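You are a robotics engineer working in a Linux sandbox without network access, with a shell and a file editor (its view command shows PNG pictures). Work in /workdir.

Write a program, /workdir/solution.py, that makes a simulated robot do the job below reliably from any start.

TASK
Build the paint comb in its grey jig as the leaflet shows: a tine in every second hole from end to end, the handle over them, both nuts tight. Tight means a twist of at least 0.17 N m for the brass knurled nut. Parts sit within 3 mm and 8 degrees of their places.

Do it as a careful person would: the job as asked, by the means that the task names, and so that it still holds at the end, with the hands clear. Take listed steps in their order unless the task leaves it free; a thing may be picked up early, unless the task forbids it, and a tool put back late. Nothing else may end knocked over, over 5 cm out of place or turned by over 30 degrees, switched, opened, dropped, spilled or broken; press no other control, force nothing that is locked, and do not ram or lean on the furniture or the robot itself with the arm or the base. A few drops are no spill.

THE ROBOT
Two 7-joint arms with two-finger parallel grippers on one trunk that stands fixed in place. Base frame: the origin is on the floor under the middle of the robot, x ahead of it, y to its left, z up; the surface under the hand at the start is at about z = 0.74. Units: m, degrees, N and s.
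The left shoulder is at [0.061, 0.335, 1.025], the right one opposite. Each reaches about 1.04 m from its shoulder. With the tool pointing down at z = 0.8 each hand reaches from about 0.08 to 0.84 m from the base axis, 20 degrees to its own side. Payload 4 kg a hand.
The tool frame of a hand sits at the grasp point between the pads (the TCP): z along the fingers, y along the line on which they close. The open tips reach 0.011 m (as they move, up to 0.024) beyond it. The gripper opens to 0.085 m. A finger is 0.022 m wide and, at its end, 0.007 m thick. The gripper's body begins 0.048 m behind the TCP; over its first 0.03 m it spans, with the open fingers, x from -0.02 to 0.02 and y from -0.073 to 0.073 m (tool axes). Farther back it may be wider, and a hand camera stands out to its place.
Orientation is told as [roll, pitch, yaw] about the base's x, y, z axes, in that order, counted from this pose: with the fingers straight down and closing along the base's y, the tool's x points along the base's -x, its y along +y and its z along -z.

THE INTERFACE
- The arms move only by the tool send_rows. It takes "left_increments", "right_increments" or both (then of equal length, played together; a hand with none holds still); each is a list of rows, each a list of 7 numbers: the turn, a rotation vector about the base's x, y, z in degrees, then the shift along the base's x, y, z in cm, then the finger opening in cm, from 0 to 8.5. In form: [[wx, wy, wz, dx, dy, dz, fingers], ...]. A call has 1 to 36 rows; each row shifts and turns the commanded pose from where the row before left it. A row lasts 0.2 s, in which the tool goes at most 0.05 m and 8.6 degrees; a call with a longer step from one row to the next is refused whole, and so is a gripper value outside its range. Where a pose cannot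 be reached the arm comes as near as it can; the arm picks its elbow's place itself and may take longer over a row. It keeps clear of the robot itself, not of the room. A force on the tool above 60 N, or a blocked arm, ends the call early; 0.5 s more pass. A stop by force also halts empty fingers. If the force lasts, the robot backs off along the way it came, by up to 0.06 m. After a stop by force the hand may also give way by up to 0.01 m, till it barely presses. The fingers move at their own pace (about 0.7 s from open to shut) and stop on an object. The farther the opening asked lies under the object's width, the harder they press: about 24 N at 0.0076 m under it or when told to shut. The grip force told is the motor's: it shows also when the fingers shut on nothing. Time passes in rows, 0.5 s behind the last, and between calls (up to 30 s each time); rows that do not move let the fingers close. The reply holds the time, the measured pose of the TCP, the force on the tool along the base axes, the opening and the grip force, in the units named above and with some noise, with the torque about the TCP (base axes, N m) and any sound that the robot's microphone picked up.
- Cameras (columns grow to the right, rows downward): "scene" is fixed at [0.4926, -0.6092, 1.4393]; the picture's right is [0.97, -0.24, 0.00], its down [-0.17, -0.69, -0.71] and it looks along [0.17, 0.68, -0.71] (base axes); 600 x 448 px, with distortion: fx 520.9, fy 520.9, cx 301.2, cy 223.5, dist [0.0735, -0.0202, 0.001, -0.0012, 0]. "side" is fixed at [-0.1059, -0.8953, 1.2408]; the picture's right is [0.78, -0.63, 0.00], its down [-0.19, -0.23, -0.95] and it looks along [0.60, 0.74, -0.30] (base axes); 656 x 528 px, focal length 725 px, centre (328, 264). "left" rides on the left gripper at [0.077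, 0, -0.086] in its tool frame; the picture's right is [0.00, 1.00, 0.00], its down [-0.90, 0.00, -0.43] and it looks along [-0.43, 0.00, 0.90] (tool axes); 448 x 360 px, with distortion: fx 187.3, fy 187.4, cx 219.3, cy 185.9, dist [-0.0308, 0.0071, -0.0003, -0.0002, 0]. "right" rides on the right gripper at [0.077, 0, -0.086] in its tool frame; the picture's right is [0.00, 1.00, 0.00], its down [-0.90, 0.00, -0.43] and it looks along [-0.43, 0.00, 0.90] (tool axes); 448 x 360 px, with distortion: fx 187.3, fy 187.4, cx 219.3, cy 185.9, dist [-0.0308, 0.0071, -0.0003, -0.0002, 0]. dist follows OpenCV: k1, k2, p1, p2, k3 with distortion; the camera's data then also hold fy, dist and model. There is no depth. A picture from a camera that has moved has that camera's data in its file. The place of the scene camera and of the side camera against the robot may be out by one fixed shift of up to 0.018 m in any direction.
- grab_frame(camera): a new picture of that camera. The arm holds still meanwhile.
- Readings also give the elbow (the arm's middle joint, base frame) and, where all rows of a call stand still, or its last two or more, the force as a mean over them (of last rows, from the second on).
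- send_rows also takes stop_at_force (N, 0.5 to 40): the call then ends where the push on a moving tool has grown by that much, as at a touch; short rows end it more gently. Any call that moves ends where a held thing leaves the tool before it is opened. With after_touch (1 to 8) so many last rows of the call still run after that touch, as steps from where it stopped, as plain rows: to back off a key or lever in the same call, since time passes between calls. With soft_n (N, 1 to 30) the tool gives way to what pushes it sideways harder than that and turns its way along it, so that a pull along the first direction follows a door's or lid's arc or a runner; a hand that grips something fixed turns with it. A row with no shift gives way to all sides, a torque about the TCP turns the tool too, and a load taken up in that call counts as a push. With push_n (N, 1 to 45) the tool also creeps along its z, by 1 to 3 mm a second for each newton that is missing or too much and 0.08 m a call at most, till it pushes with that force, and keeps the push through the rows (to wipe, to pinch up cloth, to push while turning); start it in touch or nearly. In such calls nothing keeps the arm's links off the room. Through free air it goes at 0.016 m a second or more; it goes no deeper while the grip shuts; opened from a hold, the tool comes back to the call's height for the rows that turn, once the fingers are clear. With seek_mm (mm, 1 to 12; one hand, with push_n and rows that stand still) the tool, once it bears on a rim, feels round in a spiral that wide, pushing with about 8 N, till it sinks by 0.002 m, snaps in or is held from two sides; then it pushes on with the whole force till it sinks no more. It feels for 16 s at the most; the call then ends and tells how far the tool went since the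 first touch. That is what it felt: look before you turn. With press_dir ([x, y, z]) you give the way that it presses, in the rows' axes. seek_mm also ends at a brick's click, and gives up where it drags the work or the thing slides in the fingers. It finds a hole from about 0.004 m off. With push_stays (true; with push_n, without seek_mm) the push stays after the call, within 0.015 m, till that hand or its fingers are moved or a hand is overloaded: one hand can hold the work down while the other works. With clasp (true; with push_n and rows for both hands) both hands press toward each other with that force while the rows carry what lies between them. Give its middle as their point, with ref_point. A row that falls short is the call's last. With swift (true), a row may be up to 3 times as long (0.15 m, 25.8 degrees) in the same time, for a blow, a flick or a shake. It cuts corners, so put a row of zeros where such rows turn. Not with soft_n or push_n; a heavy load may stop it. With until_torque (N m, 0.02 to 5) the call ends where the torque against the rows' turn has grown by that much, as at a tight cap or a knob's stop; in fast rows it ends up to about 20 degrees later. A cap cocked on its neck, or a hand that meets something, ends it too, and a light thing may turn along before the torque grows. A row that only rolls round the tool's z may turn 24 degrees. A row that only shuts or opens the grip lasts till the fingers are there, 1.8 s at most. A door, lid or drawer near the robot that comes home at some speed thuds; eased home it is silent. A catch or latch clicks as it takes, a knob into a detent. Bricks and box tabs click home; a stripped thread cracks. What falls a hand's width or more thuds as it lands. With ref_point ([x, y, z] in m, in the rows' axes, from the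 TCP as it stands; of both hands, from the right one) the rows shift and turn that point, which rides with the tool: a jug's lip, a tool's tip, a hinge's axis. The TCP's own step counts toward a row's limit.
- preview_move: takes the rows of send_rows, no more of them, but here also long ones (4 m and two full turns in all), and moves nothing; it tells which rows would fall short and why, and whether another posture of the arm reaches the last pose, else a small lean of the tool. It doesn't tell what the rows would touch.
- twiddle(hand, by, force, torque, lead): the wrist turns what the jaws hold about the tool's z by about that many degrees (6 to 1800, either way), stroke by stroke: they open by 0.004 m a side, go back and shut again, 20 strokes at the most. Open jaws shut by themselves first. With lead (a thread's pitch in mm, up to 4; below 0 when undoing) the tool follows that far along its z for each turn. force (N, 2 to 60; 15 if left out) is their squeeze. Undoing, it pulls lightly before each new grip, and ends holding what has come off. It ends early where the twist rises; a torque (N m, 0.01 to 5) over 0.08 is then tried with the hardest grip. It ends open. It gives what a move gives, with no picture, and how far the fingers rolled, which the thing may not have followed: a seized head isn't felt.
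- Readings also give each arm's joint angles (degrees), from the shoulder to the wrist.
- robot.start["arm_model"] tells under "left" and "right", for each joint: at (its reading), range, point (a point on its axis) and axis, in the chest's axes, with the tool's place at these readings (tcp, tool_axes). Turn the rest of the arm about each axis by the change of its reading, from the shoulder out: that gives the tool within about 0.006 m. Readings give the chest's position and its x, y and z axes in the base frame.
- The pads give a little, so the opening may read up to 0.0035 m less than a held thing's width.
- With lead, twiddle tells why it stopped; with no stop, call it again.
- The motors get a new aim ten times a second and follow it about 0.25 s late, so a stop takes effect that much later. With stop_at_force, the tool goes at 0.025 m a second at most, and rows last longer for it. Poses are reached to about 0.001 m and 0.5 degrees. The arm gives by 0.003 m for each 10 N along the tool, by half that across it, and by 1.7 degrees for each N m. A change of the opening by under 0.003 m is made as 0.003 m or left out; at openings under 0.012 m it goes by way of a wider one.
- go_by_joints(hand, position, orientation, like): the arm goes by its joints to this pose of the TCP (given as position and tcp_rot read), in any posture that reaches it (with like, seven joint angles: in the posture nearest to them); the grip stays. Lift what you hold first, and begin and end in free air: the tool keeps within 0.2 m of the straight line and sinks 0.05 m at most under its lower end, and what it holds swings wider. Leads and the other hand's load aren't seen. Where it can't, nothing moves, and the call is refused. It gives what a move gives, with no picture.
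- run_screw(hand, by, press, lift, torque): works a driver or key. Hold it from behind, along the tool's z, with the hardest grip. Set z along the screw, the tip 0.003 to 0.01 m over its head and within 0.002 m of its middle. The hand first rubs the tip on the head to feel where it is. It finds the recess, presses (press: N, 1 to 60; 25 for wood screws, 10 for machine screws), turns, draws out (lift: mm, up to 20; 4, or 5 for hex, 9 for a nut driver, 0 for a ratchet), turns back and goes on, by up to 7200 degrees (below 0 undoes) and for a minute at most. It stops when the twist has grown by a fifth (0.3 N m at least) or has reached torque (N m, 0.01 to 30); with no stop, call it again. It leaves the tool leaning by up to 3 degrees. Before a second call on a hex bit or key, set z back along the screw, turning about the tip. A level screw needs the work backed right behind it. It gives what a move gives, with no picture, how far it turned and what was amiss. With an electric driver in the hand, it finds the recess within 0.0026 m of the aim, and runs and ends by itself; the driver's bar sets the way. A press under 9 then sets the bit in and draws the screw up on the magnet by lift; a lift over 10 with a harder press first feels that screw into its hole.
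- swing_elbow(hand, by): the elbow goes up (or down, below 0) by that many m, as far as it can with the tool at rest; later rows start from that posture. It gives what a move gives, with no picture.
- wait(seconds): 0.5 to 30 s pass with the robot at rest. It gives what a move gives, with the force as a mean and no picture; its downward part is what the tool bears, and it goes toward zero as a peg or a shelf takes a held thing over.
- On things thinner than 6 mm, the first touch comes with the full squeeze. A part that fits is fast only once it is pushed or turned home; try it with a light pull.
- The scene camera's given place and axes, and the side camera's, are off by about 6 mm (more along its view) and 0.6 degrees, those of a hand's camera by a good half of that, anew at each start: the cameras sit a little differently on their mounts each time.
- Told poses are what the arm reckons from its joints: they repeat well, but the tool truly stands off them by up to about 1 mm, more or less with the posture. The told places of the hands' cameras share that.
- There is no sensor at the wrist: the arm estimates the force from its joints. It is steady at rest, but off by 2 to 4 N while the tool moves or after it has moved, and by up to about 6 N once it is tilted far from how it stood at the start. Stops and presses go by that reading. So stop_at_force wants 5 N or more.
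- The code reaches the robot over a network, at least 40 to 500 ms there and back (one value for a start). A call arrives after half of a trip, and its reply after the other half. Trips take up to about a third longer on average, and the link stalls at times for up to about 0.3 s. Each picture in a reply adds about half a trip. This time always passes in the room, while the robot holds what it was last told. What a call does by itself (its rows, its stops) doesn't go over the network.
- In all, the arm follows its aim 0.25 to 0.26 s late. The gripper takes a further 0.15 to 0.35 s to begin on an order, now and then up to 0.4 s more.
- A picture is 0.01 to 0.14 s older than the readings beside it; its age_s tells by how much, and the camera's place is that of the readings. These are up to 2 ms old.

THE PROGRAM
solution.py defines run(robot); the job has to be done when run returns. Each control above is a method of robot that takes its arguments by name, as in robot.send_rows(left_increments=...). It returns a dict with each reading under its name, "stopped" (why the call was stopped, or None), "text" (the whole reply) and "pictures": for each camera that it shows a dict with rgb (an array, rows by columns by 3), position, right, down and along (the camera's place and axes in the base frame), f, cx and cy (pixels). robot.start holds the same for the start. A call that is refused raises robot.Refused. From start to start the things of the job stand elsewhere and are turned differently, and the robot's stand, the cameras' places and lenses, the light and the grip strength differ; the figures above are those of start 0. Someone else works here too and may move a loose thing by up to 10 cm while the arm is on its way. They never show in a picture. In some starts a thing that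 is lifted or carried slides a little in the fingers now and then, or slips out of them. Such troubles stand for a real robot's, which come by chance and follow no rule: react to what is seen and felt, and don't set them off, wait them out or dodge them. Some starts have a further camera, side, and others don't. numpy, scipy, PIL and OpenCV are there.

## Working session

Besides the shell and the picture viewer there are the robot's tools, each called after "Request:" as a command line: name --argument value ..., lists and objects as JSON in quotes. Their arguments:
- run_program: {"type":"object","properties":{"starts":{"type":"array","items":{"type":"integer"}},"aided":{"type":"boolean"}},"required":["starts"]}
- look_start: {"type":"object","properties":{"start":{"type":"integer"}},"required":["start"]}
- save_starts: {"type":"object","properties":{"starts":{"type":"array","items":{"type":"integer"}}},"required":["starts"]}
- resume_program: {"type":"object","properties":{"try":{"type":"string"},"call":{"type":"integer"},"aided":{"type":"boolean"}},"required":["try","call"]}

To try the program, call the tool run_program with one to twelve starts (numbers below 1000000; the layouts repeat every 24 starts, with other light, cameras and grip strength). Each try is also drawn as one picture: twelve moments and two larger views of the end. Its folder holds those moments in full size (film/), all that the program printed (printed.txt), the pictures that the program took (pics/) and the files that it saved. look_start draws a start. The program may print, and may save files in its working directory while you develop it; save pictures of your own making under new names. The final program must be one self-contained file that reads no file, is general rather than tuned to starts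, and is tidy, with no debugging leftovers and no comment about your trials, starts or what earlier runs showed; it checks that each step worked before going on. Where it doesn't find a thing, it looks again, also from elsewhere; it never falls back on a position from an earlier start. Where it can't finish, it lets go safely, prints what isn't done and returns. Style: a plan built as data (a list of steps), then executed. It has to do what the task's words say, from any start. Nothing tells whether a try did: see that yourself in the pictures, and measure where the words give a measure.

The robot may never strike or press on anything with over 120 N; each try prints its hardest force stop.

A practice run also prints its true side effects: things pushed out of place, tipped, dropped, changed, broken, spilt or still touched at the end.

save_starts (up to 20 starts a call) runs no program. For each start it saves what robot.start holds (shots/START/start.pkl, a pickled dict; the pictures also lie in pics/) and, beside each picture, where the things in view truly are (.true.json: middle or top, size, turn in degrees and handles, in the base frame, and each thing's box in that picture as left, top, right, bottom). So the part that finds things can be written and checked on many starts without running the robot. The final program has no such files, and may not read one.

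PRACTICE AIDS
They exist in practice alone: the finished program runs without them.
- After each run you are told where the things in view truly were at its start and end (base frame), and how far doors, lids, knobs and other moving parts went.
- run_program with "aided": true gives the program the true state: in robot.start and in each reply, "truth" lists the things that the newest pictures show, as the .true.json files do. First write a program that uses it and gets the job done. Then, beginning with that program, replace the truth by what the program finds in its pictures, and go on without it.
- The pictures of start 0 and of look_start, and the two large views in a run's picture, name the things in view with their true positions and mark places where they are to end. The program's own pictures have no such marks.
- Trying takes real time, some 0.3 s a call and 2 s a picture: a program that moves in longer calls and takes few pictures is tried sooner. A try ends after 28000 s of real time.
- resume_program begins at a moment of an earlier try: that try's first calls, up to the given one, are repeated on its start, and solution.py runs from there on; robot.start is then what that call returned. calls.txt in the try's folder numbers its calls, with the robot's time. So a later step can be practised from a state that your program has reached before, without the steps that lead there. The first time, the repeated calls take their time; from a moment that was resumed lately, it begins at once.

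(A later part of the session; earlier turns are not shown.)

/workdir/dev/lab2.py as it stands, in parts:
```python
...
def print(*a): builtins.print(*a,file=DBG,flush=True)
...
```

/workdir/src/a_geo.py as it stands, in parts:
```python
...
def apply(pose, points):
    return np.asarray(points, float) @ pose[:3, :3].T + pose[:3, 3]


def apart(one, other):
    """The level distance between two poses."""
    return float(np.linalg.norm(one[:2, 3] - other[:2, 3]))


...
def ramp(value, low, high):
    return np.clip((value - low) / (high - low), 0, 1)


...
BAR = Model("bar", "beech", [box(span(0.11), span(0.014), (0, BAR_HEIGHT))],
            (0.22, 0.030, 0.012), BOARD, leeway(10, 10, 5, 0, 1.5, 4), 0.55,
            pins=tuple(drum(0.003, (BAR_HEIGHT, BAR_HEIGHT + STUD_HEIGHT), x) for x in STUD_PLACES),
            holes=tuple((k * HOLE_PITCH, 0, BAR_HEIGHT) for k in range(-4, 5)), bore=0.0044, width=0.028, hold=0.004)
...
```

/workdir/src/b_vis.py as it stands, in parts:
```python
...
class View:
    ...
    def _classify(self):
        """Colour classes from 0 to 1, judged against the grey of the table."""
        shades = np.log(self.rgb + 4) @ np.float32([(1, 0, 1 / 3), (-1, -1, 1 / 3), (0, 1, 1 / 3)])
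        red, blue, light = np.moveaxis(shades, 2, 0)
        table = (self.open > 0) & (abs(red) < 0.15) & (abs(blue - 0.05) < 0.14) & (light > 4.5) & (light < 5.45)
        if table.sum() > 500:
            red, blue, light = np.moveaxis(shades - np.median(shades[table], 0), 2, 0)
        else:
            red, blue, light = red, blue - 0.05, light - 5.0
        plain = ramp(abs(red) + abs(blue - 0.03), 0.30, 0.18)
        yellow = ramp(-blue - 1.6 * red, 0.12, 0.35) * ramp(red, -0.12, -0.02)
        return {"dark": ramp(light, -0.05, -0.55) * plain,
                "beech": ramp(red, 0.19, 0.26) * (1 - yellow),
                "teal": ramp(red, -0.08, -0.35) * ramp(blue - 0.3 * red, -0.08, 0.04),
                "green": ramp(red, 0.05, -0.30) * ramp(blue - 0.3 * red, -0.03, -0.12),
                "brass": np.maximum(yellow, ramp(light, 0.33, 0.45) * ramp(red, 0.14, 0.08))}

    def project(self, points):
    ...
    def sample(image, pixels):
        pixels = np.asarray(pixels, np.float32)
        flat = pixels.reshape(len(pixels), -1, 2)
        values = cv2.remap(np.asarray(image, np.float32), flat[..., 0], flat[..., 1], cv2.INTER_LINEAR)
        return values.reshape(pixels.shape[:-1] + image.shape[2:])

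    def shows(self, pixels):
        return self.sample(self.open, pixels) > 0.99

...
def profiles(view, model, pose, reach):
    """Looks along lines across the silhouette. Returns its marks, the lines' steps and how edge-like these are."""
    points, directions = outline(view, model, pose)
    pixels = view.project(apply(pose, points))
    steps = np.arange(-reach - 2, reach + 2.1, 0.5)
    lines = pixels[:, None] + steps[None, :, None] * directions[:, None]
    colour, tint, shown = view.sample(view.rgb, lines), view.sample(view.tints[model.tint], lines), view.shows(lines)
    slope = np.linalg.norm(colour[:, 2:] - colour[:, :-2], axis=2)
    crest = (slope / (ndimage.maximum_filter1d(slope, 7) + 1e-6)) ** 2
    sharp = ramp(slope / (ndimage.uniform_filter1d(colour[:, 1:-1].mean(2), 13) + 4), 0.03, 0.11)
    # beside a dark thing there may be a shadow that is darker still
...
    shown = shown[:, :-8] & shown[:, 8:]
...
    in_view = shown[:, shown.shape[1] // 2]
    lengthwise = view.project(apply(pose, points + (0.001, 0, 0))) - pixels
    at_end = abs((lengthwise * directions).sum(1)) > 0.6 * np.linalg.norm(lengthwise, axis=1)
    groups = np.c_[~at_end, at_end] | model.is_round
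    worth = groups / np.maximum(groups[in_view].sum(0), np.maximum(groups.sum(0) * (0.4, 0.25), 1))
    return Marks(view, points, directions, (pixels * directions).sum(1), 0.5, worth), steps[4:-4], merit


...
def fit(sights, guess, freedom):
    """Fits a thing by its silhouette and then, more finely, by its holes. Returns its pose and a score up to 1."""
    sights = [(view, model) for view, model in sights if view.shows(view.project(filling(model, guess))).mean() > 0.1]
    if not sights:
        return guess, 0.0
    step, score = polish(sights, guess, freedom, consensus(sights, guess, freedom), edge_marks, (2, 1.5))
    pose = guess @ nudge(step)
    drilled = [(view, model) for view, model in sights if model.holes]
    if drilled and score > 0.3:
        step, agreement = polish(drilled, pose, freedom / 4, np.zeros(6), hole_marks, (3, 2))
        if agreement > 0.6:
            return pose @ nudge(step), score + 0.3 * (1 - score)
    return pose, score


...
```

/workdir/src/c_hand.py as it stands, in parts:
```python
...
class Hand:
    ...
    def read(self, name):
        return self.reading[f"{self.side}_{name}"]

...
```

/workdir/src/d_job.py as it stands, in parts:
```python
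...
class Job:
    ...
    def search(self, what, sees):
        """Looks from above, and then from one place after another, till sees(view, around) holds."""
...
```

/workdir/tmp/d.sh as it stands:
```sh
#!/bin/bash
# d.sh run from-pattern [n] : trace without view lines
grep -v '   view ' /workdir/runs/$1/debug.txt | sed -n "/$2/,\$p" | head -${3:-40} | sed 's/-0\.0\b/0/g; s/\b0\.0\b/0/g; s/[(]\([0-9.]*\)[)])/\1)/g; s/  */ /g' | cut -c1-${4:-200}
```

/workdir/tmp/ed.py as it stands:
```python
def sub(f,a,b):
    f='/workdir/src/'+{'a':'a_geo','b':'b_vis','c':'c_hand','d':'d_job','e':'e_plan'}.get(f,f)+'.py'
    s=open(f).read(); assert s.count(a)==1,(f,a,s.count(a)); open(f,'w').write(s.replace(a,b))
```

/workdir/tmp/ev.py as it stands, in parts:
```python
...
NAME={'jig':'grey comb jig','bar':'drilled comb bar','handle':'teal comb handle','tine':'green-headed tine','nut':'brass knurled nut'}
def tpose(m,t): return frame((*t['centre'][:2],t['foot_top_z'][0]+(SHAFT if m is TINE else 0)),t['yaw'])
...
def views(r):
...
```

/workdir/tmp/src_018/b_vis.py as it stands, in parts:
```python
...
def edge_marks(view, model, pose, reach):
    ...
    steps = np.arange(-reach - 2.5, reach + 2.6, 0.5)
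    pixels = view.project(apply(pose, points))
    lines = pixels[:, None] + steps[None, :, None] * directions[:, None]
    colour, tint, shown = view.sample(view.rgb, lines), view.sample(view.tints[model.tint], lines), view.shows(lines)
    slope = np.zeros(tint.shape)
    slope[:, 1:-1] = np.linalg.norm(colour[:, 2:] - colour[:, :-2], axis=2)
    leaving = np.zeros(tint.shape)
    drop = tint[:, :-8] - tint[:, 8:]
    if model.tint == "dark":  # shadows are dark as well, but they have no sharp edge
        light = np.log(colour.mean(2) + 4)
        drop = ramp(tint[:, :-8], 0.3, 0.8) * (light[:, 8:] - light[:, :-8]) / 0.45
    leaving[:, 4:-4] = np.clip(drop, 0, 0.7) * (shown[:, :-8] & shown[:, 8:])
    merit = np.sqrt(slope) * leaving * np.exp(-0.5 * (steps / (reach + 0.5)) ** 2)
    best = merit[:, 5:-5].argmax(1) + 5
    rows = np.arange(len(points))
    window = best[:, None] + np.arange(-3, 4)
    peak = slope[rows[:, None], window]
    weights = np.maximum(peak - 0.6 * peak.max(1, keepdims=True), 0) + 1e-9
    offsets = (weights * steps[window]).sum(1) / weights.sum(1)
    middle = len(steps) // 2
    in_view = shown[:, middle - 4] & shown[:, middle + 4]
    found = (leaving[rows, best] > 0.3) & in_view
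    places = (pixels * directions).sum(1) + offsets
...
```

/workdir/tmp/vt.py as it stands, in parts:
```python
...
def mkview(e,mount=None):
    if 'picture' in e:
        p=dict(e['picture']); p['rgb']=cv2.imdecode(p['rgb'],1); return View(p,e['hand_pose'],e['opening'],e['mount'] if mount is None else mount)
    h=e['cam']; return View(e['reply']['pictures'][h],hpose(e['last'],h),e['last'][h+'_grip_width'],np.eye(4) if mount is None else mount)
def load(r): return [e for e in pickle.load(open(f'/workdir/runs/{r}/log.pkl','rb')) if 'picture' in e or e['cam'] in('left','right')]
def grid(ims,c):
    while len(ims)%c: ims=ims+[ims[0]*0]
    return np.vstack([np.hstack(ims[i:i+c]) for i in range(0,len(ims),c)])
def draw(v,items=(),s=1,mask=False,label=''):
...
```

```bash
cd /workdir; ls runs | grep 020; tmp/d.sh 020_start2 'STEP 6' 12 170 | grep -vE ' l [0-9]+ '; echo; tmp/d.sh 020_start1 'STEP 13' 400 130 | grep -vE ' [lr] [0-9]+ \(|work|find' | sed 's/ abs.*//' | head -34; for s in 1 7 8 14; do echo; grep STEP runs/020_start$s/debug.txt | awk '{printf "%s:%d ", $4, $1}'; done
```

```text
020_start1
020_start12
020_start14
020_start15
020_start18
020_start2
020_start30
020_start7
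020_start8
020_start9
 52.6 #28 STEP 6 lay the bar in the jig
 52.6 #28 plan bar (680.0 402.6 749.5|169.7 -0.7 0) 2.3 left (679.7 402.7 777.6|169.7 -0.7 0)
 55.9 #30 find bar [((680.7 402.6 749.7|169.4 0.1 0), 0.55), ((680.7 402.6 749.6|169.4 0.2 0), 0.56)]
 61.7 #34 at bar (679.6 402.0 749.6|169.4 0.2 0) 0.17 off (0.5 0.4 0.3|-0.1 0.2 -0.1)
 64.4 #36 plan bar (680.7 402.6 749.6|169.4 0.2 0) 2.3 left (680.8 402.6 777.8|169.4 0.2 0)

 422.3 #276 STEP 13 set the first nut on its stud
 422.3 #276 plan nut (617.2 -170.7 749.0|0 0 0) 10.1 left (616.6 -169.8 776.9|120.0 -10.0 0)
 436.7 #285 at nut (616.5 -167.8 747.1|0 0 0) 0.97 off (1.6 -0.5 0.1|-0.2 -0.1 -0.1)
 439.6 #288 held nut (-0.1 -0.2 0|0 0 0) 1.0
 445.7 #291 held nut (0.1 0.3 0|0 0 0) 0.76
 447.4 #293 held nut (0.2 0 0|0 0 0) 0.84
 448.9 #294 aim nut 0 off (1.1 0.3 13.7|0 0.2 -0.2)
 452.4 #296 sunk nut 3.9
 456.1 #299 aim nut 1 off (-1.8 -0.2 9.3|0 -0.5 -0.1)
 459.3 #301 sunk nut 3.4
 461.7 #303 aim nut 2 off (2.5 1.2 10.4|0.1 0 -0.3)
 464.7 #305 sunk nut -2.6
 469.3 #310 sits nut (-0.8 0.1 0|0 0 0) 0.81
 469.3 #310 STEP 14 tighten the first nut
 469.3 #310 screw left 0 280
 478.5 #314 nut 0 (0.5 0.1 6.0|0 0 0) 1.0
 492.6 #319 nut 280 (1.1 -0.3 5.2|0 0 0) 0.97
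 505.1 #323 nut 560 (-0.3 0.1 4.4|0 0 0) 0.97
 519.0 #328 nut 840 (0.2 -0.4 3.7|0 0 0) 0.87
 531.3 #332 nut 1120 (0 0.2 2.9|0 0 0) 0.93
 543.6 #336 nut 1400 (0.1 -0.3 2.1|0 0 0) 0.87
 556.0 #340 nut 1680 (0.3 0 1.3|0 0 0) 0.8
 568.5 #344 nut 1960 (0 0.3 0.6|0 0 0) 0.73
 580.6 #348 nut 2240 (-0.2 -0.1 0|0 0 0) 0.76
 608.2 #357 sits nut (0.9 -1.1 0|0 0 0) 0.83
 608.2 #357 STEP 15 set the second nut on its stud
 608.2 #357 plan nut (709.3 -59.8 749.0|0 0 0) 18.2 left (708.9 -58.1 777.4|105.0 -15.0 0)
 621.9 #365 at nut (709.2 -57.8 747.1|0 0 0) 0.89 off (0.6 0.6 -0.5|0 0.2 0.1)
 623.7 #367 held nut (0.1 -0.4 0|0 0 0) 0.75
 628.7 #370 held nut (0.1 -0.1 0|0 0 0) 0.84
 630.4 #372 held nut (-0.4 0.6 0|0 0 0) 0.8
 633.3 #374 aim nut 0 off (-0.6 0.1 14.3|-0.3 0.2 -0.1)
 636.9 #376 sunk nut 4.1
 639.3 #378 aim nut 1 off (-2.1 -0.4 9.7|-0.3 0.2 -0.1)

0:0 1:4 2:18 3:18 4:25 5:40 6:54 7:197 8:232 9:267 10:310 11:352 12:383 13:422 14:469 15:608 16:646 
0:0 1:5 2:20 3:20 4:28 5:43 6:58 7:96 8:133 9:169 10:206 11:249 12:289 13:374 14:479 15:634 16:686 
0:0 1:4 2:17 3:17 4:23 5:53 6:67 7:99 8:130 9:160 10:190 11:219 12:252 13:284 14:318 15:444 16:519 
0:0 1:5 2:18 3:18 4:25 5:39 6:53 7:88 8:121 9:160 10:194 11:230 12:259 13:325 14:360 15:494 
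```

```bash
cd /workdir && grep -B1 -E '#(30|34) (find|at) ' runs/020_start2/debug.txt | grep view;  tmp/d.sh 020_start1 '448.9 #294 aim' 12 230 | sed 's/e\[[^]]*\]//; s/Tz.*j7 [-0-9.]*//'; tmp/d.sh 020_start14 'STEP 15' 60 130 | grep -vE ' [lr] [0-9]+ \(|work' | sed 's/ abs.*//' | head -14;  tmp/d.sh 020_start7 'STEP 12' 90 130 | grep -E 'aim|sunk|sits|held' | head -12;  tmp/d.sh 020_start14 'STEP 12' 90 130 | grep -E 'aim|sunk|sits|held|SET|plan' | head -14
```

```text
  55.9 #30    view 13
  61.7 #34    view 14
 448.9 #294 aim nut 0 off (1.1 0.3 13.7|0 0.2 -0.2)
 450.8 #295 l 6 (679.0 243.8 864.8|164.9 -9.6 -0.1)  F [-1.4, 1.5, 2.7]  6 
 452.4 #296 l 4 (678.9 243.9 864.7|164.9 -9.6 -0.1)  F [-2.1, 1.0, 1.4]  8 ["stopped in row 4 (left hand): the force on the tool changed by as much as was asked; the comman
 452.4 #296 sunk nut 3.9
 453.5 #297 l 2 (678.7 243.7 870.8|164.9 -9.6 -0.1)  F [-1.1, 1.0, 0.5]  
 454.8 #298 l 3 (680.6 242.0 870.6|164.9 -10.3 0)  F [-1.83, 1.42, 0.16]  
 456.1 #299 l 3 (680.9 243.6 870.1|164.9 -10.3 0)  F [-2.05, 1.08, 0.32]  
 456.1 #299 aim nut 1 off (-1.8 -0.2 9.3|0 -0.5 -0.1)
 457.6 #300 l 4 (681.3 243.5 864.7|164.9 -10.4 0)  F [-0.4, 1.6, 3.0]  6 
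 459.3 #301 l 4 (681.1 243.5 864.2|164.9 -10.5 -0.1)  F [0, 1.3, 0.8]  8 ["stopped in row 4 (left hand): the force on the tool changed by as much as was asked; the commande
 459.3 #301 sunk nut 3.4
 460.4 #302 l 2 (680.7 243.4 871.1|165.0 -10.1 0.2)  F [-0.7, 2.2, 0.5]  
 494.3 #269 STEP 15 set the second nut on its stud
 494.3 #269 plan nut (714.6 -218.4 749.0|0 0 0) 13.0 right (713.5 -218.7 776.9|-165.0 -10.0 0)
 501.8 #272 find nut [((713.9 -218.0 749.0|0 0 0), 1.0), ((713.9 -218.0 749.0|0 0 0), 1.0)]
 511.1 #278 at nut (712.7 -219.0 747.4|0 0 0) 0.97 off (1.7 1.0 0.1|0.2 0 -0.3)
 514.2 #281 held nut (-0.1 -0.3 0|0 0 0) 0.89
 519.3 #284 held nut (-0.6 0.4 0|0 0 0) 0.74
 521.0 #286 held nut (-0.2 -0.2 0|0 0 0) 0.78
 522.4 #287 aim nut 0 off (0.2 -0.5 14.4|-0.3 -0.1 0.2)
 529.0 #290 sunk nut 0.4
 534.0 #295 sits nut (-0.9 0.3 0|0 0 0) 0.73
 534.0 #295 SETBACK set the second nut on its stud the nut is not in its seat
 539.3 #297 find nut [((734.4 64.9 749.0|0 0 0), 0.52), ((724.5 60.3 749.0|0 0 0), 0.44)]
 541.8 #299 find nut [((723.7 112.9 749.0|0 0 0), 0.46)]
 544.4 #301 find nut [((741.6 56.6 749.0|0 0 0), 0.5), ((734.1 56.6 749.0|0 0 0), 0.52), ((742.6 56.9 749.0|0 0 0), 0.61)]
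 307.1 #172 held handle (-0.6 -0.5 -2.2|0.1 0.3 0) 1.0 abs (8.3 -0.6 -50.0|0 9.7 -0.2)
 313.4 #175 held handle (0.6 0.3 0.9|-0.1 0.4 0) 0.99 abs (8.7 -0.2 -49.0|-0.1 10.1 -0.2)
 318.6 #179 held handle (0.5 -0.1 -0.1|0.1 -0.8 0) 1.0 abs (9.2 -0.3 -49.0|0 9.3 -0.2)
 322.1 #181 aim handle 0 off (0.1 -0.3 40.4|0 0 0.3)
 328.8 #184 sunk handle 1.7
 337.6 #189 sits handle (-0.1 0.3 -0.3|0.2 2.0 0) 0.93
 350.9 #197 held handle (-1.0 0 -2.8|0 1.9 0) 0.99 abs (6.1 0 -51.0|-0.3 11.4 0)
 355.2 #200 held handle (0.7 -0.2 -2.1|0.2 -0.8 0) 1.0 abs (7.3 -0.2 -52.9|-0.1 10.6 0)
 357.5 #202 held handle (0.4 0.1 0.6|0.1 0.1 0) 1.0 abs (7.5 -0.1 -52.3|0 10.6 0)
 359.6 #203 aim handle 0 off (0.5 -0.2 38.6|0.3 0.4 -0.1)
 366.2 #206 sunk handle 0.4
 374.2 #211 sits handle (1.6 -0.5 -0.6|0 -0.6 0) 0.9
 259.9 #164 plan handle (616.5 579.0 736.1|36.3 -0.6 0) 5.2 left (616.9 579.3 783.8|-143.7 0.6 0)
 275.6 #173 held handle (-0.3 -0.5 -1.9|0.1 1.4 0) 1.0 abs (0.8 -0.4 -48.9|-0.1 1.4 0.2)
 279.2 #175 SETBACK set the handle over the tines the handle slipped out of the fingers
 284.7 #177 plan handle (614.8 603.1 746.3|48.0 -3.1 0) 2.3 left (616.5 605.0 793.9|-132.0 3.1 0)
 300.4 #186 held handle (0 -0.5 -1.4|0 1.3 0) 1.0 abs (0.1 -0.5 -48.5|0.1 0.8 0.1)
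 307.6 #189 held handle (1.0 0.7 -4.1|-0.2 -0.2 0) 0.99 abs (1.1 0.2 -52.7|-0.1 0.6 0.1)
 310.7 #192 held handle (-0.5 0 -0.2|0 0.3 0) 1.0 abs (0.7 0.3 -52.8|-0.1 0.9 0.1)
 312.4 #193 aim handle 0 off (-0.3 0.6 38.7|0 0.2 0.2)
 318.4 #196 sunk handle 0.3
 325.6 #201 sits handle (1.2 -0.5 -0.2|-0.5 -0.1 0) 0.93
 325.6 #201 plan nut (617.5 -28.7 749.0|0 0 0) 0 left (617.5 -28.7 775.4|150.0 0 0)
 341.3 #212 held nut (0 -0.2 0|0 0 0) 0.97 abs (-0.2 -0.2 -27.1|-0.1 -0.1 -0.1)
 346.6 #215 held nut (-0.5 -0.3 0|0 0 0) 0.96 abs (-0.7 -0.5 -27.1|-0.1 -0.1 -0.1)
 348.3 #217 held nut (0.5 -0.5 0|0 0 0) 1.0 abs (-0.2 -1.0 -27.1|-0.1 -0.1 -0.1)
```

```bash
cd /workdir && python - <<'E'
exec(open('/workdir/tmp/vt.py').read())
ims=[]
for r,k in(('020_start2',13),('020_start2',14)):
    v=mkview(load(r)[k]); ims+=[draw(v,label=r),cv2.cvtColor((v.tints['beech']*255*(.3+.7*v.open)).astype(np.uint8),cv2.COLOR_GRAY2BGR)]
L=load('020_start1'); k=[i for i,e in enumerate(L) if 'bar' in e['step']][1]
for k in (k-1,k):
    v=mkview(L[k]); ims+=[draw(v,label='1'),cv2.cvtColor((v.tints['beech']*255*(.3+.7*v.open)).astype(np.uint8),cv2.COLOR_GRAY2BGR)]
cv2.imwrite('/workdir/tmp/a.png',grid(ims,4))
E
```

```text
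(no output)
```

View /workdir/tmp/a.png

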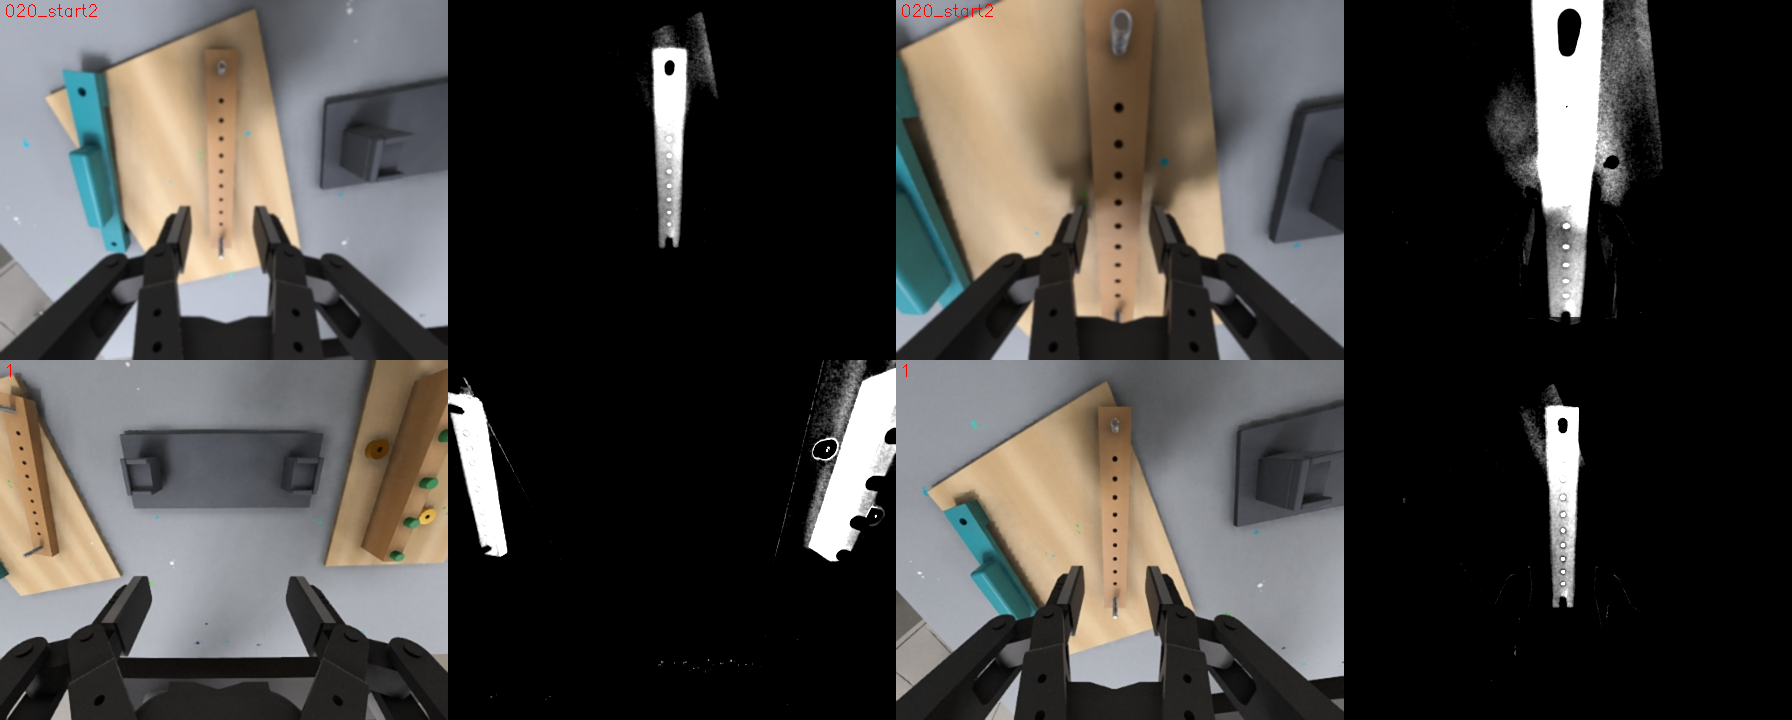

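```bash
cd /workdir && cat > tmp/col2.py <<'E'
import sys
sys.argv=['x','bar']
exec(open('/workdir/tmp/ev.py').read().split("if __name__")[0])
def shades(v):
    s=np.log(v.rgb+4)@np.float32([(1,0,1/3),(-1,-1,1/3),(0,1,1/3)]); r,b,l=np.moveaxis(s,2,0)
    t=(v.open>0)&(abs(r)<.15)&(abs(b-.05)<.14)&(l>4.5)&(l<5.45)
    return s-np.median(s[t],0) if t.sum()>500 else None
def g(r):
    out=[]
    for i,e,v,held in views(r):
        B=[t for t in e['truth'] if t['name']==NAME['bar'] and t['tilt']==0 and abs(t['foot_top_z'][0]-.749)<.001]
        if not B or held: continue
        J=tpose(BAR,B[0]); s=shades(v)
        if s is None or apart(J,v.camera)>.2: continue
        s=cv2.GaussianBlur(s,(0,0),1.2)
        for x in np.linspace(-.08,.08,5):
            for y in(-1,1):
                p=v.project(apply(J,[(x,y*.008,.016),(x,y*.024,0)]))
                if v.shows(p).all():
                    a,b=v.sample(s,p)
                    if b[0]>.08: out.append((*a,*b))
    return r,np.array(out)
for r,A in Pool(2).map(g,[os.path.basename(p) for p in sorted(glob.glob('/workdir/runs/018*')+glob.glob('/workdir/runs/020*'))]):
    if len(A)>10: P=lambda x:np.percentile(x,[5,50,95]); print(r[:3],r[9:].ljust(2),'bar red',P(A[:,0]),'board',P(A[:,3]),'diff',P(A[:,0]-A[:,3]),'| r+.5b bar',P(A[:,0]+.5*A[:,1]),'board',P(A[:,3]+.5*A[:,4]))
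E
python tmp/col2.py
```

```text
018 0  bar red [0.25 0.28 0.31] board [0.12 0.16 0.2 ] diff [0.09 0.11 0.16] | r+.5b bar [0.08 0.09 0.11] board [0.03 0.04 0.05]
018 1  bar red [0.24 0.27 0.32] board [0.15 0.17 0.23] diff [0.04 0.09 0.12] | r+.5b bar [0.07 0.09 0.11] board [0.03 0.04 0.06]
018 10 bar red [0.24 0.27 0.29] board [0.14 0.16 0.18] diff [0.07 0.1  0.14] | r+.5b bar [0.07 0.08 0.1 ] board [0.02 0.04 0.06]
018 12 bar red [0.25 0.28 0.31] board [0.16 0.18 0.23] diff [0.08 0.09 0.12] | r+.5b bar [0.07 0.09 0.11] board [0.03 0.04 0.06]
018 13 bar red [0.25 0.27 0.31] board [0.15 0.17 0.22] diff [0.08 0.1  0.12] | r+.5b bar [0.07 0.09 0.1 ] board [0.03 0.04 0.05]
018 15 bar red [0.24 0.27 0.31] board [0.14 0.17 0.21] diff [0.08 0.11 0.13] | r+.5b bar [0.07 0.08 0.1 ] board [0.03 0.05 0.06]
018 2  bar red [0.26 0.28 0.31] board [0.16 0.18 0.24] diff [0.06 0.09 0.13] | r+.5b bar [0.07 0.08 0.1 ] board [0.02 0.03 0.07]
018 3  bar red [0.24 0.27 0.33] board [0.14 0.17 0.21] diff [0.07 0.1  0.14] | r+.5b bar [0.07 0.09 0.11] board [0.02 0.04 0.05]
018 5  bar red [0.23 0.28 0.32] board [0.17 0.18 0.22] diff [0.06 0.09 0.13] | r+.5b bar [0.07 0.09 0.11] board [0.03 0.04 0.05]
018 6  bar red [0.23 0.27 0.31] board [0.1  0.16 0.18] diff [0.07 0.12 0.18] | r+.5b bar [0.08 0.09 0.11] board [0.03 0.04 0.06]
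018 7  bar red [0.23 0.28 0.31] board [0.11 0.16 0.2 ] diff [0.07 0.11 0.15] | r+.5b bar [0.08 0.09 0.11] board [0.02 0.03 0.05]
018 9  bar red [0.24 0.29 0.33] board [0.17 0.2  0.24] diff [0.06 0.09 0.1 ] | r+.5b bar [0.08 0.09 0.11] board [0.03 0.04 0.06]
020 1  bar red [0.23 0.28 0.32] board [0.15 0.18 0.23] diff [0.06 0.09 0.12] | r+.5b bar [0.07 0.09 0.1 ] board [0.03 0.04 0.06]
020 12 bar red [0.25 0.28 0.31] board [0.16 0.18 0.27] diff [0.04 0.09 0.12] | r+.5b bar [0.07 0.09 0.1 ] board [0.03 0.04 0.09]
020 14 bar red [0.24 0.27 0.32] board [0.16 0.17 0.2 ] diff [0.07 0.1  0.13] | r+.5b bar [0.07 0.09 0.11] board [0.03 0.04 0.05]
020 15 bar red [0.25 0.28 0.33] board [0.12 0.17 0.21] diff [0.08 0.11 0.15] | r+.5b bar [0.07 0.09 0.11] board [0.03 0.04 0.05]
020 18 bar red [0.2  0.25 0.31] board [0.16 0.18 0.21] diff [0.02 0.07 0.12] | r+.5b bar [0.05 0.08 0.1 ] board [0.03 0.04 0.05]
020 2  bar red [0.24 0.28 0.31] board [0.16 0.18 0.24] diff [0.05 0.09 0.13] | r+.5b bar [0.07 0.08 0.1 ] board [0.02 0.04 0.07]
020 30 bar red [0.23 0.26 0.31] board [0.13 0.17 0.2 ] diff [0.06 0.1  0.14] | r+.5b bar [0.07 0.09 0.1 ] board [0.02 0.03 0.04]
020 7  bar red [0.23 0.26 0.3 ] board [0.12 0.16 0.23] diff [0.03 0.09 0.16] | r+.5b bar [0.07 0.08 0.1 ] board [0.01 0.04 0.06]
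020 8  bar red [0.24 0.28 0.32] board [0.16 0.18 0.25] diff [0.02 0.09 0.12] | r+.5b bar [0.07 0.09 0.11] board [0.02 0.04 0.07]
020 9  bar red [0.24 0.28 0.32] board [0.17 0.19 0.23] diff [0.05 0.09 0.11] | r+.5b bar [0.07 0.09 0.11] board [0.03 0.04 0.05]
```

```bash
cd /workdir && python - <<'E'
exec(open('tmp/ed.py').read())
sub('b','"beech": ramp(red, 0.19, 0.26) * (1 - yellow),','"beech": ramp(red + 0.35 * blue, 0.085, 0.145) * ramp(red, 0.10, 0.18),')
sub('b','''+ 4), 0.03, 0.11)
''','''+ 4), 0.0, 0.11)
''')
sub('b','''    leaving = ramp(tint[:, :-8], 0.0, 0.2) if model.tint == "dark" else ramp(tint[:, :-8] - tint[:, 8:], 0.1, 0.5)
    shown = shown[:, :-8] & shown[:, 8:]
    merit = np.where(shown, (sharp * crest)[:, 3:-3] * leaving, 0.25)
''','''    if model.tint == "dark":
        leaving = ramp(tint[:, :-8], 0.0, 0.2) * ramp(sharp[:, 3:-3], 0.03, 0.11)
    else:
        leaving = ramp(tint[:, :-8] - tint[:, 8:], 0.1, 0.5) * ramp(sharp[:, 3:-3], 0.005, 0.04)
    shown = shown[:, :-8] & shown[:, 8:]
    merit = np.where(shown, crest[:, 3:-3] * leaving, 0.25)
''')
sub('b','sharp = ramp(slope / (ndimage.uniform_filter1d(colour[:, 1:-1].mean(2), 13) + 4), 0.0, 0.11)','sharp = slope / (ndimage.uniform_filter1d(colour[:, 1:-1].mean(2), 13) + 4)')
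sub('b','if drilled and score > 0.3:','if drilled and score > 0.2:')
E
python tmp/recal.py '020*' bar; python tmp/ev.py bar '020*' 0; for s in 9 12 15 18 30; do echo "== $s"; grep -E 'DROP|TRUTH' runs/020_start$s/debug.txt | python -c "
import sys,re
prev=[]
for l in sys.stdin:
    if 'DROP' in l: d=' '.join(l.split()[3:8])
    else:
        T=re.findall(r'\((\w+), \[([^]]*)\], (\S+), (\d+)\)',l); print(d,[t[1:] for t in T if t not in prev and not (t[1].endswith('0.78') and t[3]=='0')]); prev+=T
"; done | tr -d "'"
```

```text
start1  bar      3 (1.0 2.0 5.3|-0.0 0.0 -0.2) miss 0.05 err [0.   0.87]
start12 bar      3 (-0.4 0.2 -2.8|0.0 -0.2 -0.0) miss 0.29 err [1.36 0.07]
start14 bar      4 (0.2 1.7 -0.4|-0.2 -0.1 -0.1) miss 0.14 err [-0.17  1.03]
start15 bar      4 (-0.9 1.1 3.8|0.1 -0.2 -0.2) miss 0.09 err [-0.03 -0.44]
start18 bar      4 (-0.5 2.5 -0.2|0.3 -0.1 -0.4) miss 0.10 err [-0.12 -0.36]
start2  bar      3 (-1.7 2.0 2.4|0.1 -0.0 -0.2) miss 0.10 err [ 0.27 -0.47]
start30 bar      4 (1.1 1.4 -10.5|-0.2 -0.0 -0.2) miss 0.14 err [-0.41 -1.73]
start7  bar      4 (-0.2 2.7 -2.1|0.1 -0.3 -0.2) miss 0.19 err [-0.28  0.35]
start8  bar      4 (2.1 -3.4 3.2|-0.3 0.1 0.2) miss 0.23 err [-1.09  0.87]
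start9  bar      4 (0.1 4.2 3.6|-0.1 0.3 -0.3) miss 0.10 err [0.99 0.64]
d 0-0.2 n=8 score p10/50 [0. 0.] miss 7 false 1 |err| p50 [0.04 0.24 0.74 0.45 0.53] p90 [0.04 0.24 0.74 0.45 0.53] t0.12
d 0.2-0.3 n=124 score p10/50 [0.  0.9] miss 24 false 10 |err| p50 [0.71 0.89 0.66 0.22 0.49] p90 [4.05 4.15 5.51 0.51 1.38] t0.24
d 0.3-0.6 n=57 score p10/50 [0.71 0.89] miss 4 false 6 |err| p50 [1.14 0.99 1.47 0.19 0.69] p90 [ 3.86  2.69 12.21  0.83  2.95] t0.23
== 9
tine row 8 of 18 [(0.64, 0.207, 0.756, -14.0, 84)]
tine row 12 of 13 [(0.678, 0.285, 0.789, -66.0, 0)]
tine row 9 of 12 [(0.679, 0.25, 0.789, -77.0, 0)]
tine row 8 of 11 [(0.678, 0.285, 0.789, -65.0, 0), (0.624, 0.369, 0.745, -176.0, 84)]
tine row 3 of 13 [(0.702, 0.052, 0.754, -91.0, 84)]
== 12
tine row 6 of 14 [(0.595, 0.061, 0.756, -155.0, 84)]
tine row 0 of 13 []
tine row 6 of 12 [(0.689, 0.051, 0.751, -55.0, 99)]
tine row 2 of 11 [(0.62, -0.074, 0.749, 8.0, 96)]
tine row 13 of 14 [(0.628, 0.03, 0.789, -18.0, 0)]
== 15
tine row 10 of 14 [(0.774, 0.459, 0.754, 162.0, 84)]
tine row 5 of 13 [(0.653, 0.085, 0.756, -18.0, 84)]
tine row 10 of 11 [(0.644, 0.207, 0.756, -137.0, 84)]
tine row 9 of 10 [(0.678, 0.115, 0.789, -105.0, 0)]
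tine row 6 of 11 [(0.815, 0.108, 0.745, -4.0, 84)]
nut row 17 of 18 [(0.678, 0.244, 0.838, -66.0, 0), (0.723, -0.175, 0.754, -87.0, 0)]
nut row 3 of 12 [(0.73, -0.156, 0.754, 72.0, 180)]
handle row 17 of 18 [(0.678, 0.147, 0.856, -90.0, 7)]
== 18
tine row 9 of 14 [(0.707, 0.185, 0.753, -168.0, 104)]
tine row 11 of 12 [(0.779, 0.12, 0.745, 20.0, 84)]
tine row 10 of 11 [(0.679, 0.051, 0.789, -34.0, 0)]
tine row 6 of 11 [(0.678, 0.051, 0.789, -41.0, 0), (0.58, 0.104, 0.745, -82.0, 84)]
tine row 11 of 14 [(0.678, -0.019, 0.789, -12.0, 0)]
nut row 14 of 17 []
== 30
tine row 6 of 13 [(0.577, 0.004, 0.756, -42.0, 84)]
tine row 10 of 11 [(0.6, 0.059, 0.789, -73.0, 0)]
tine row 9 of 11 [(0.695, -0.08, 0.75, -107.0, 73)]
tine row 5 of 12 [(0.689, 0.049, 0.751, 40.0, 71)]
tine row 4 of 12 [(0.701, 0.092, 0.756, -17.0, 84)]
nut row 11 of 13 [(0.549, 0.027, 0.838, 153.0, 0), (0.678, -0.245, 0.754, -90.0, 0)]
nut row 15 of 16 [(0.55, 0.028, 0.838, 153.0, 0), (0.709, 0.127, 0.838, -73.0, 0)]
handle row 14 of 15 [(0.629, 0.077, 0.866, 33.0, 0)]
```

```bash
cd /workdir && python - <<'E'
exec(open('/workdir/tmp/vt.py').read())
ims=[]
for s in (9,12,15,18,30):
    L=load(f'020_start{s}'); K=[i for i,e in enumerate(L) if e['step']=='drop tine']; print(s,K[0],K[-1],len(L))
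    ims+=[draw(mkview(L[k]),label=f'{s}:{k}') for k in (K[-2],)]
L=load('020_start30'); ims.append(draw(mkview(L[-2]),label='30'))
L=load('020_start15'); ims.append(draw(mkview(L[-2]),label='15'))
L=load('020_start12'); ims.append(draw(mkview(L[-1]),label='12'))
cv2.imwrite('/workdir/tmp/a.png',grid(ims,4))
E
```

```text
9 18 47 97
12 20 49 96
15 19 48 70
18 18 47 103
30 18 47 66
```

View /workdir/tmp/a.png

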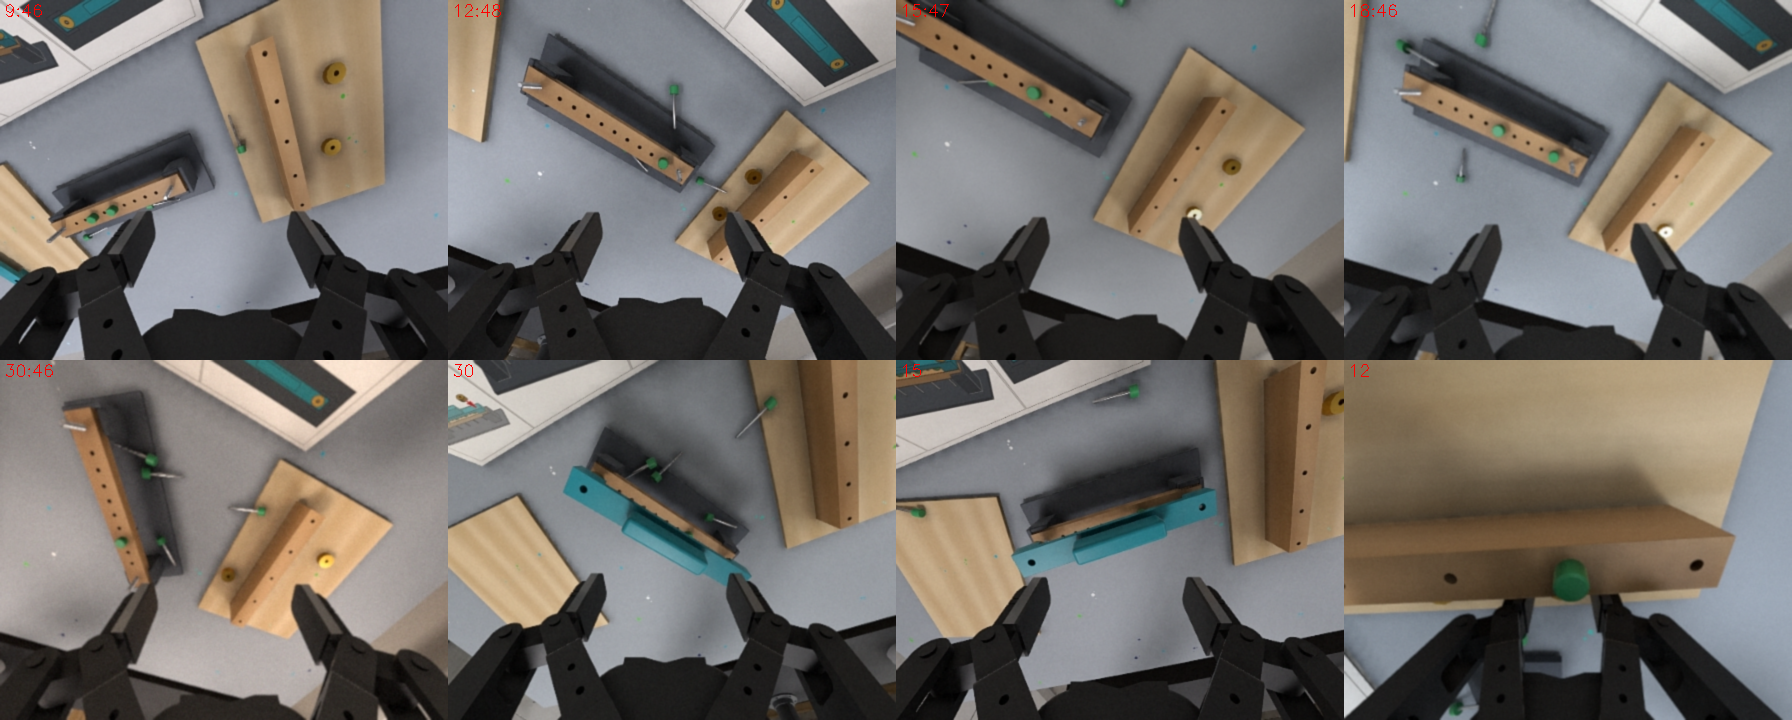

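```bash
cd /workdir && python - <<'E'
import re,glob,pickle,numpy as np
for f in sorted(glob.glob('runs/01[89]*/debug.txt')+glob.glob('runs/020*/debug.txt')):
    out=[];first=True
    for l in open(f):
        if ' at ' in l[:20]: first=True
        m=re.search(r'held (\w+) \((\S+) (\S+) (\S+)\|(\S+) (\S+) (\S+)\) (\S+)',l)
        if m:
            v=np.array(m.groups()[1:],float)
            if not first and v[6]>.5 and (abs(v[0])>1.5 or abs(v[2])>1.5): out.append(f"{l.split()[0]}:{m[1]}({v[0]},{v[2]},l{v[4]})")
            first=False
        if 'SETBACK' in l and 'slipped' in l: out.append(l.split()[0]+':SLIP')
    if out: print(f[5:16],*out[:14])
print('moved without being near the hand:')
for f in sorted(glob.glob('runs/01[89]*/log.pkl')+glob.glob('runs/020*/log.pkl')):
    L=pickle.load(open(f,'rb')); last={}
    for e in L:
        for t in e['truth'] or []:
            n=t['name']
            if 'board' in n or 'jig' in n or ('bar' in n or 'handle' in n) and e['t']<70:
                if n in last and np.hypot(*(np.array(t['centre'])-last[n])[:2])>.004 and t['centre'][2]<.78: print(' ',f[5:16],round(e['t']),n,last[n],t['centre'])
                last[n]=np.array(t['centre'])
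E
```

```text
018_start0/ 51.6:SLIP 75.4:bar(-0.3,-2.7,l0.0) 80.9:bar(-1.3,-3.7,l-0.2) 90.2:SLIP 111.5:bar(1.2,-7.3,l0.0) 157.3:SLIP
018_start10 75.6:SLIP
018_start13 54.0:bar(-0.2,-5.0,l0.1) 55.9:SLIP
018_start6/ 240.8:SLIP
020_start14 279.2:SLIP 307.6:handle(1.0,-4.1,l-0.2)
020_start7/ 151.7:tine(-3.1,0.0,l-0.0) 355.2:handle(0.7,-2.1,l-0.8)
020_start8/ 233.9:tine(2.1,0.0,l-0.0) 235.3:tine(-2.5,0.0,l-0.0)
moved without being near the hand:
  018_start0/ 57 drilled comb bar [0.578 0.228 0.773] [0.578, 0.234, 0.772]
  018_start13 60 drilled comb bar [0.58  0.048 0.855] [0.585, 0.06, 0.759]
  018_start6/ 51 drilled comb bar [0.612 0.292 0.772] [0.615, 0.296, 0.773]
  020_start12 355 comb tine board [ 0.628 -0.202  0.769] [0.626, -0.206, 0.769]
  020_start12 397 comb tine board [ 0.627 -0.208  0.769] [0.625, -0.212, 0.769]
```

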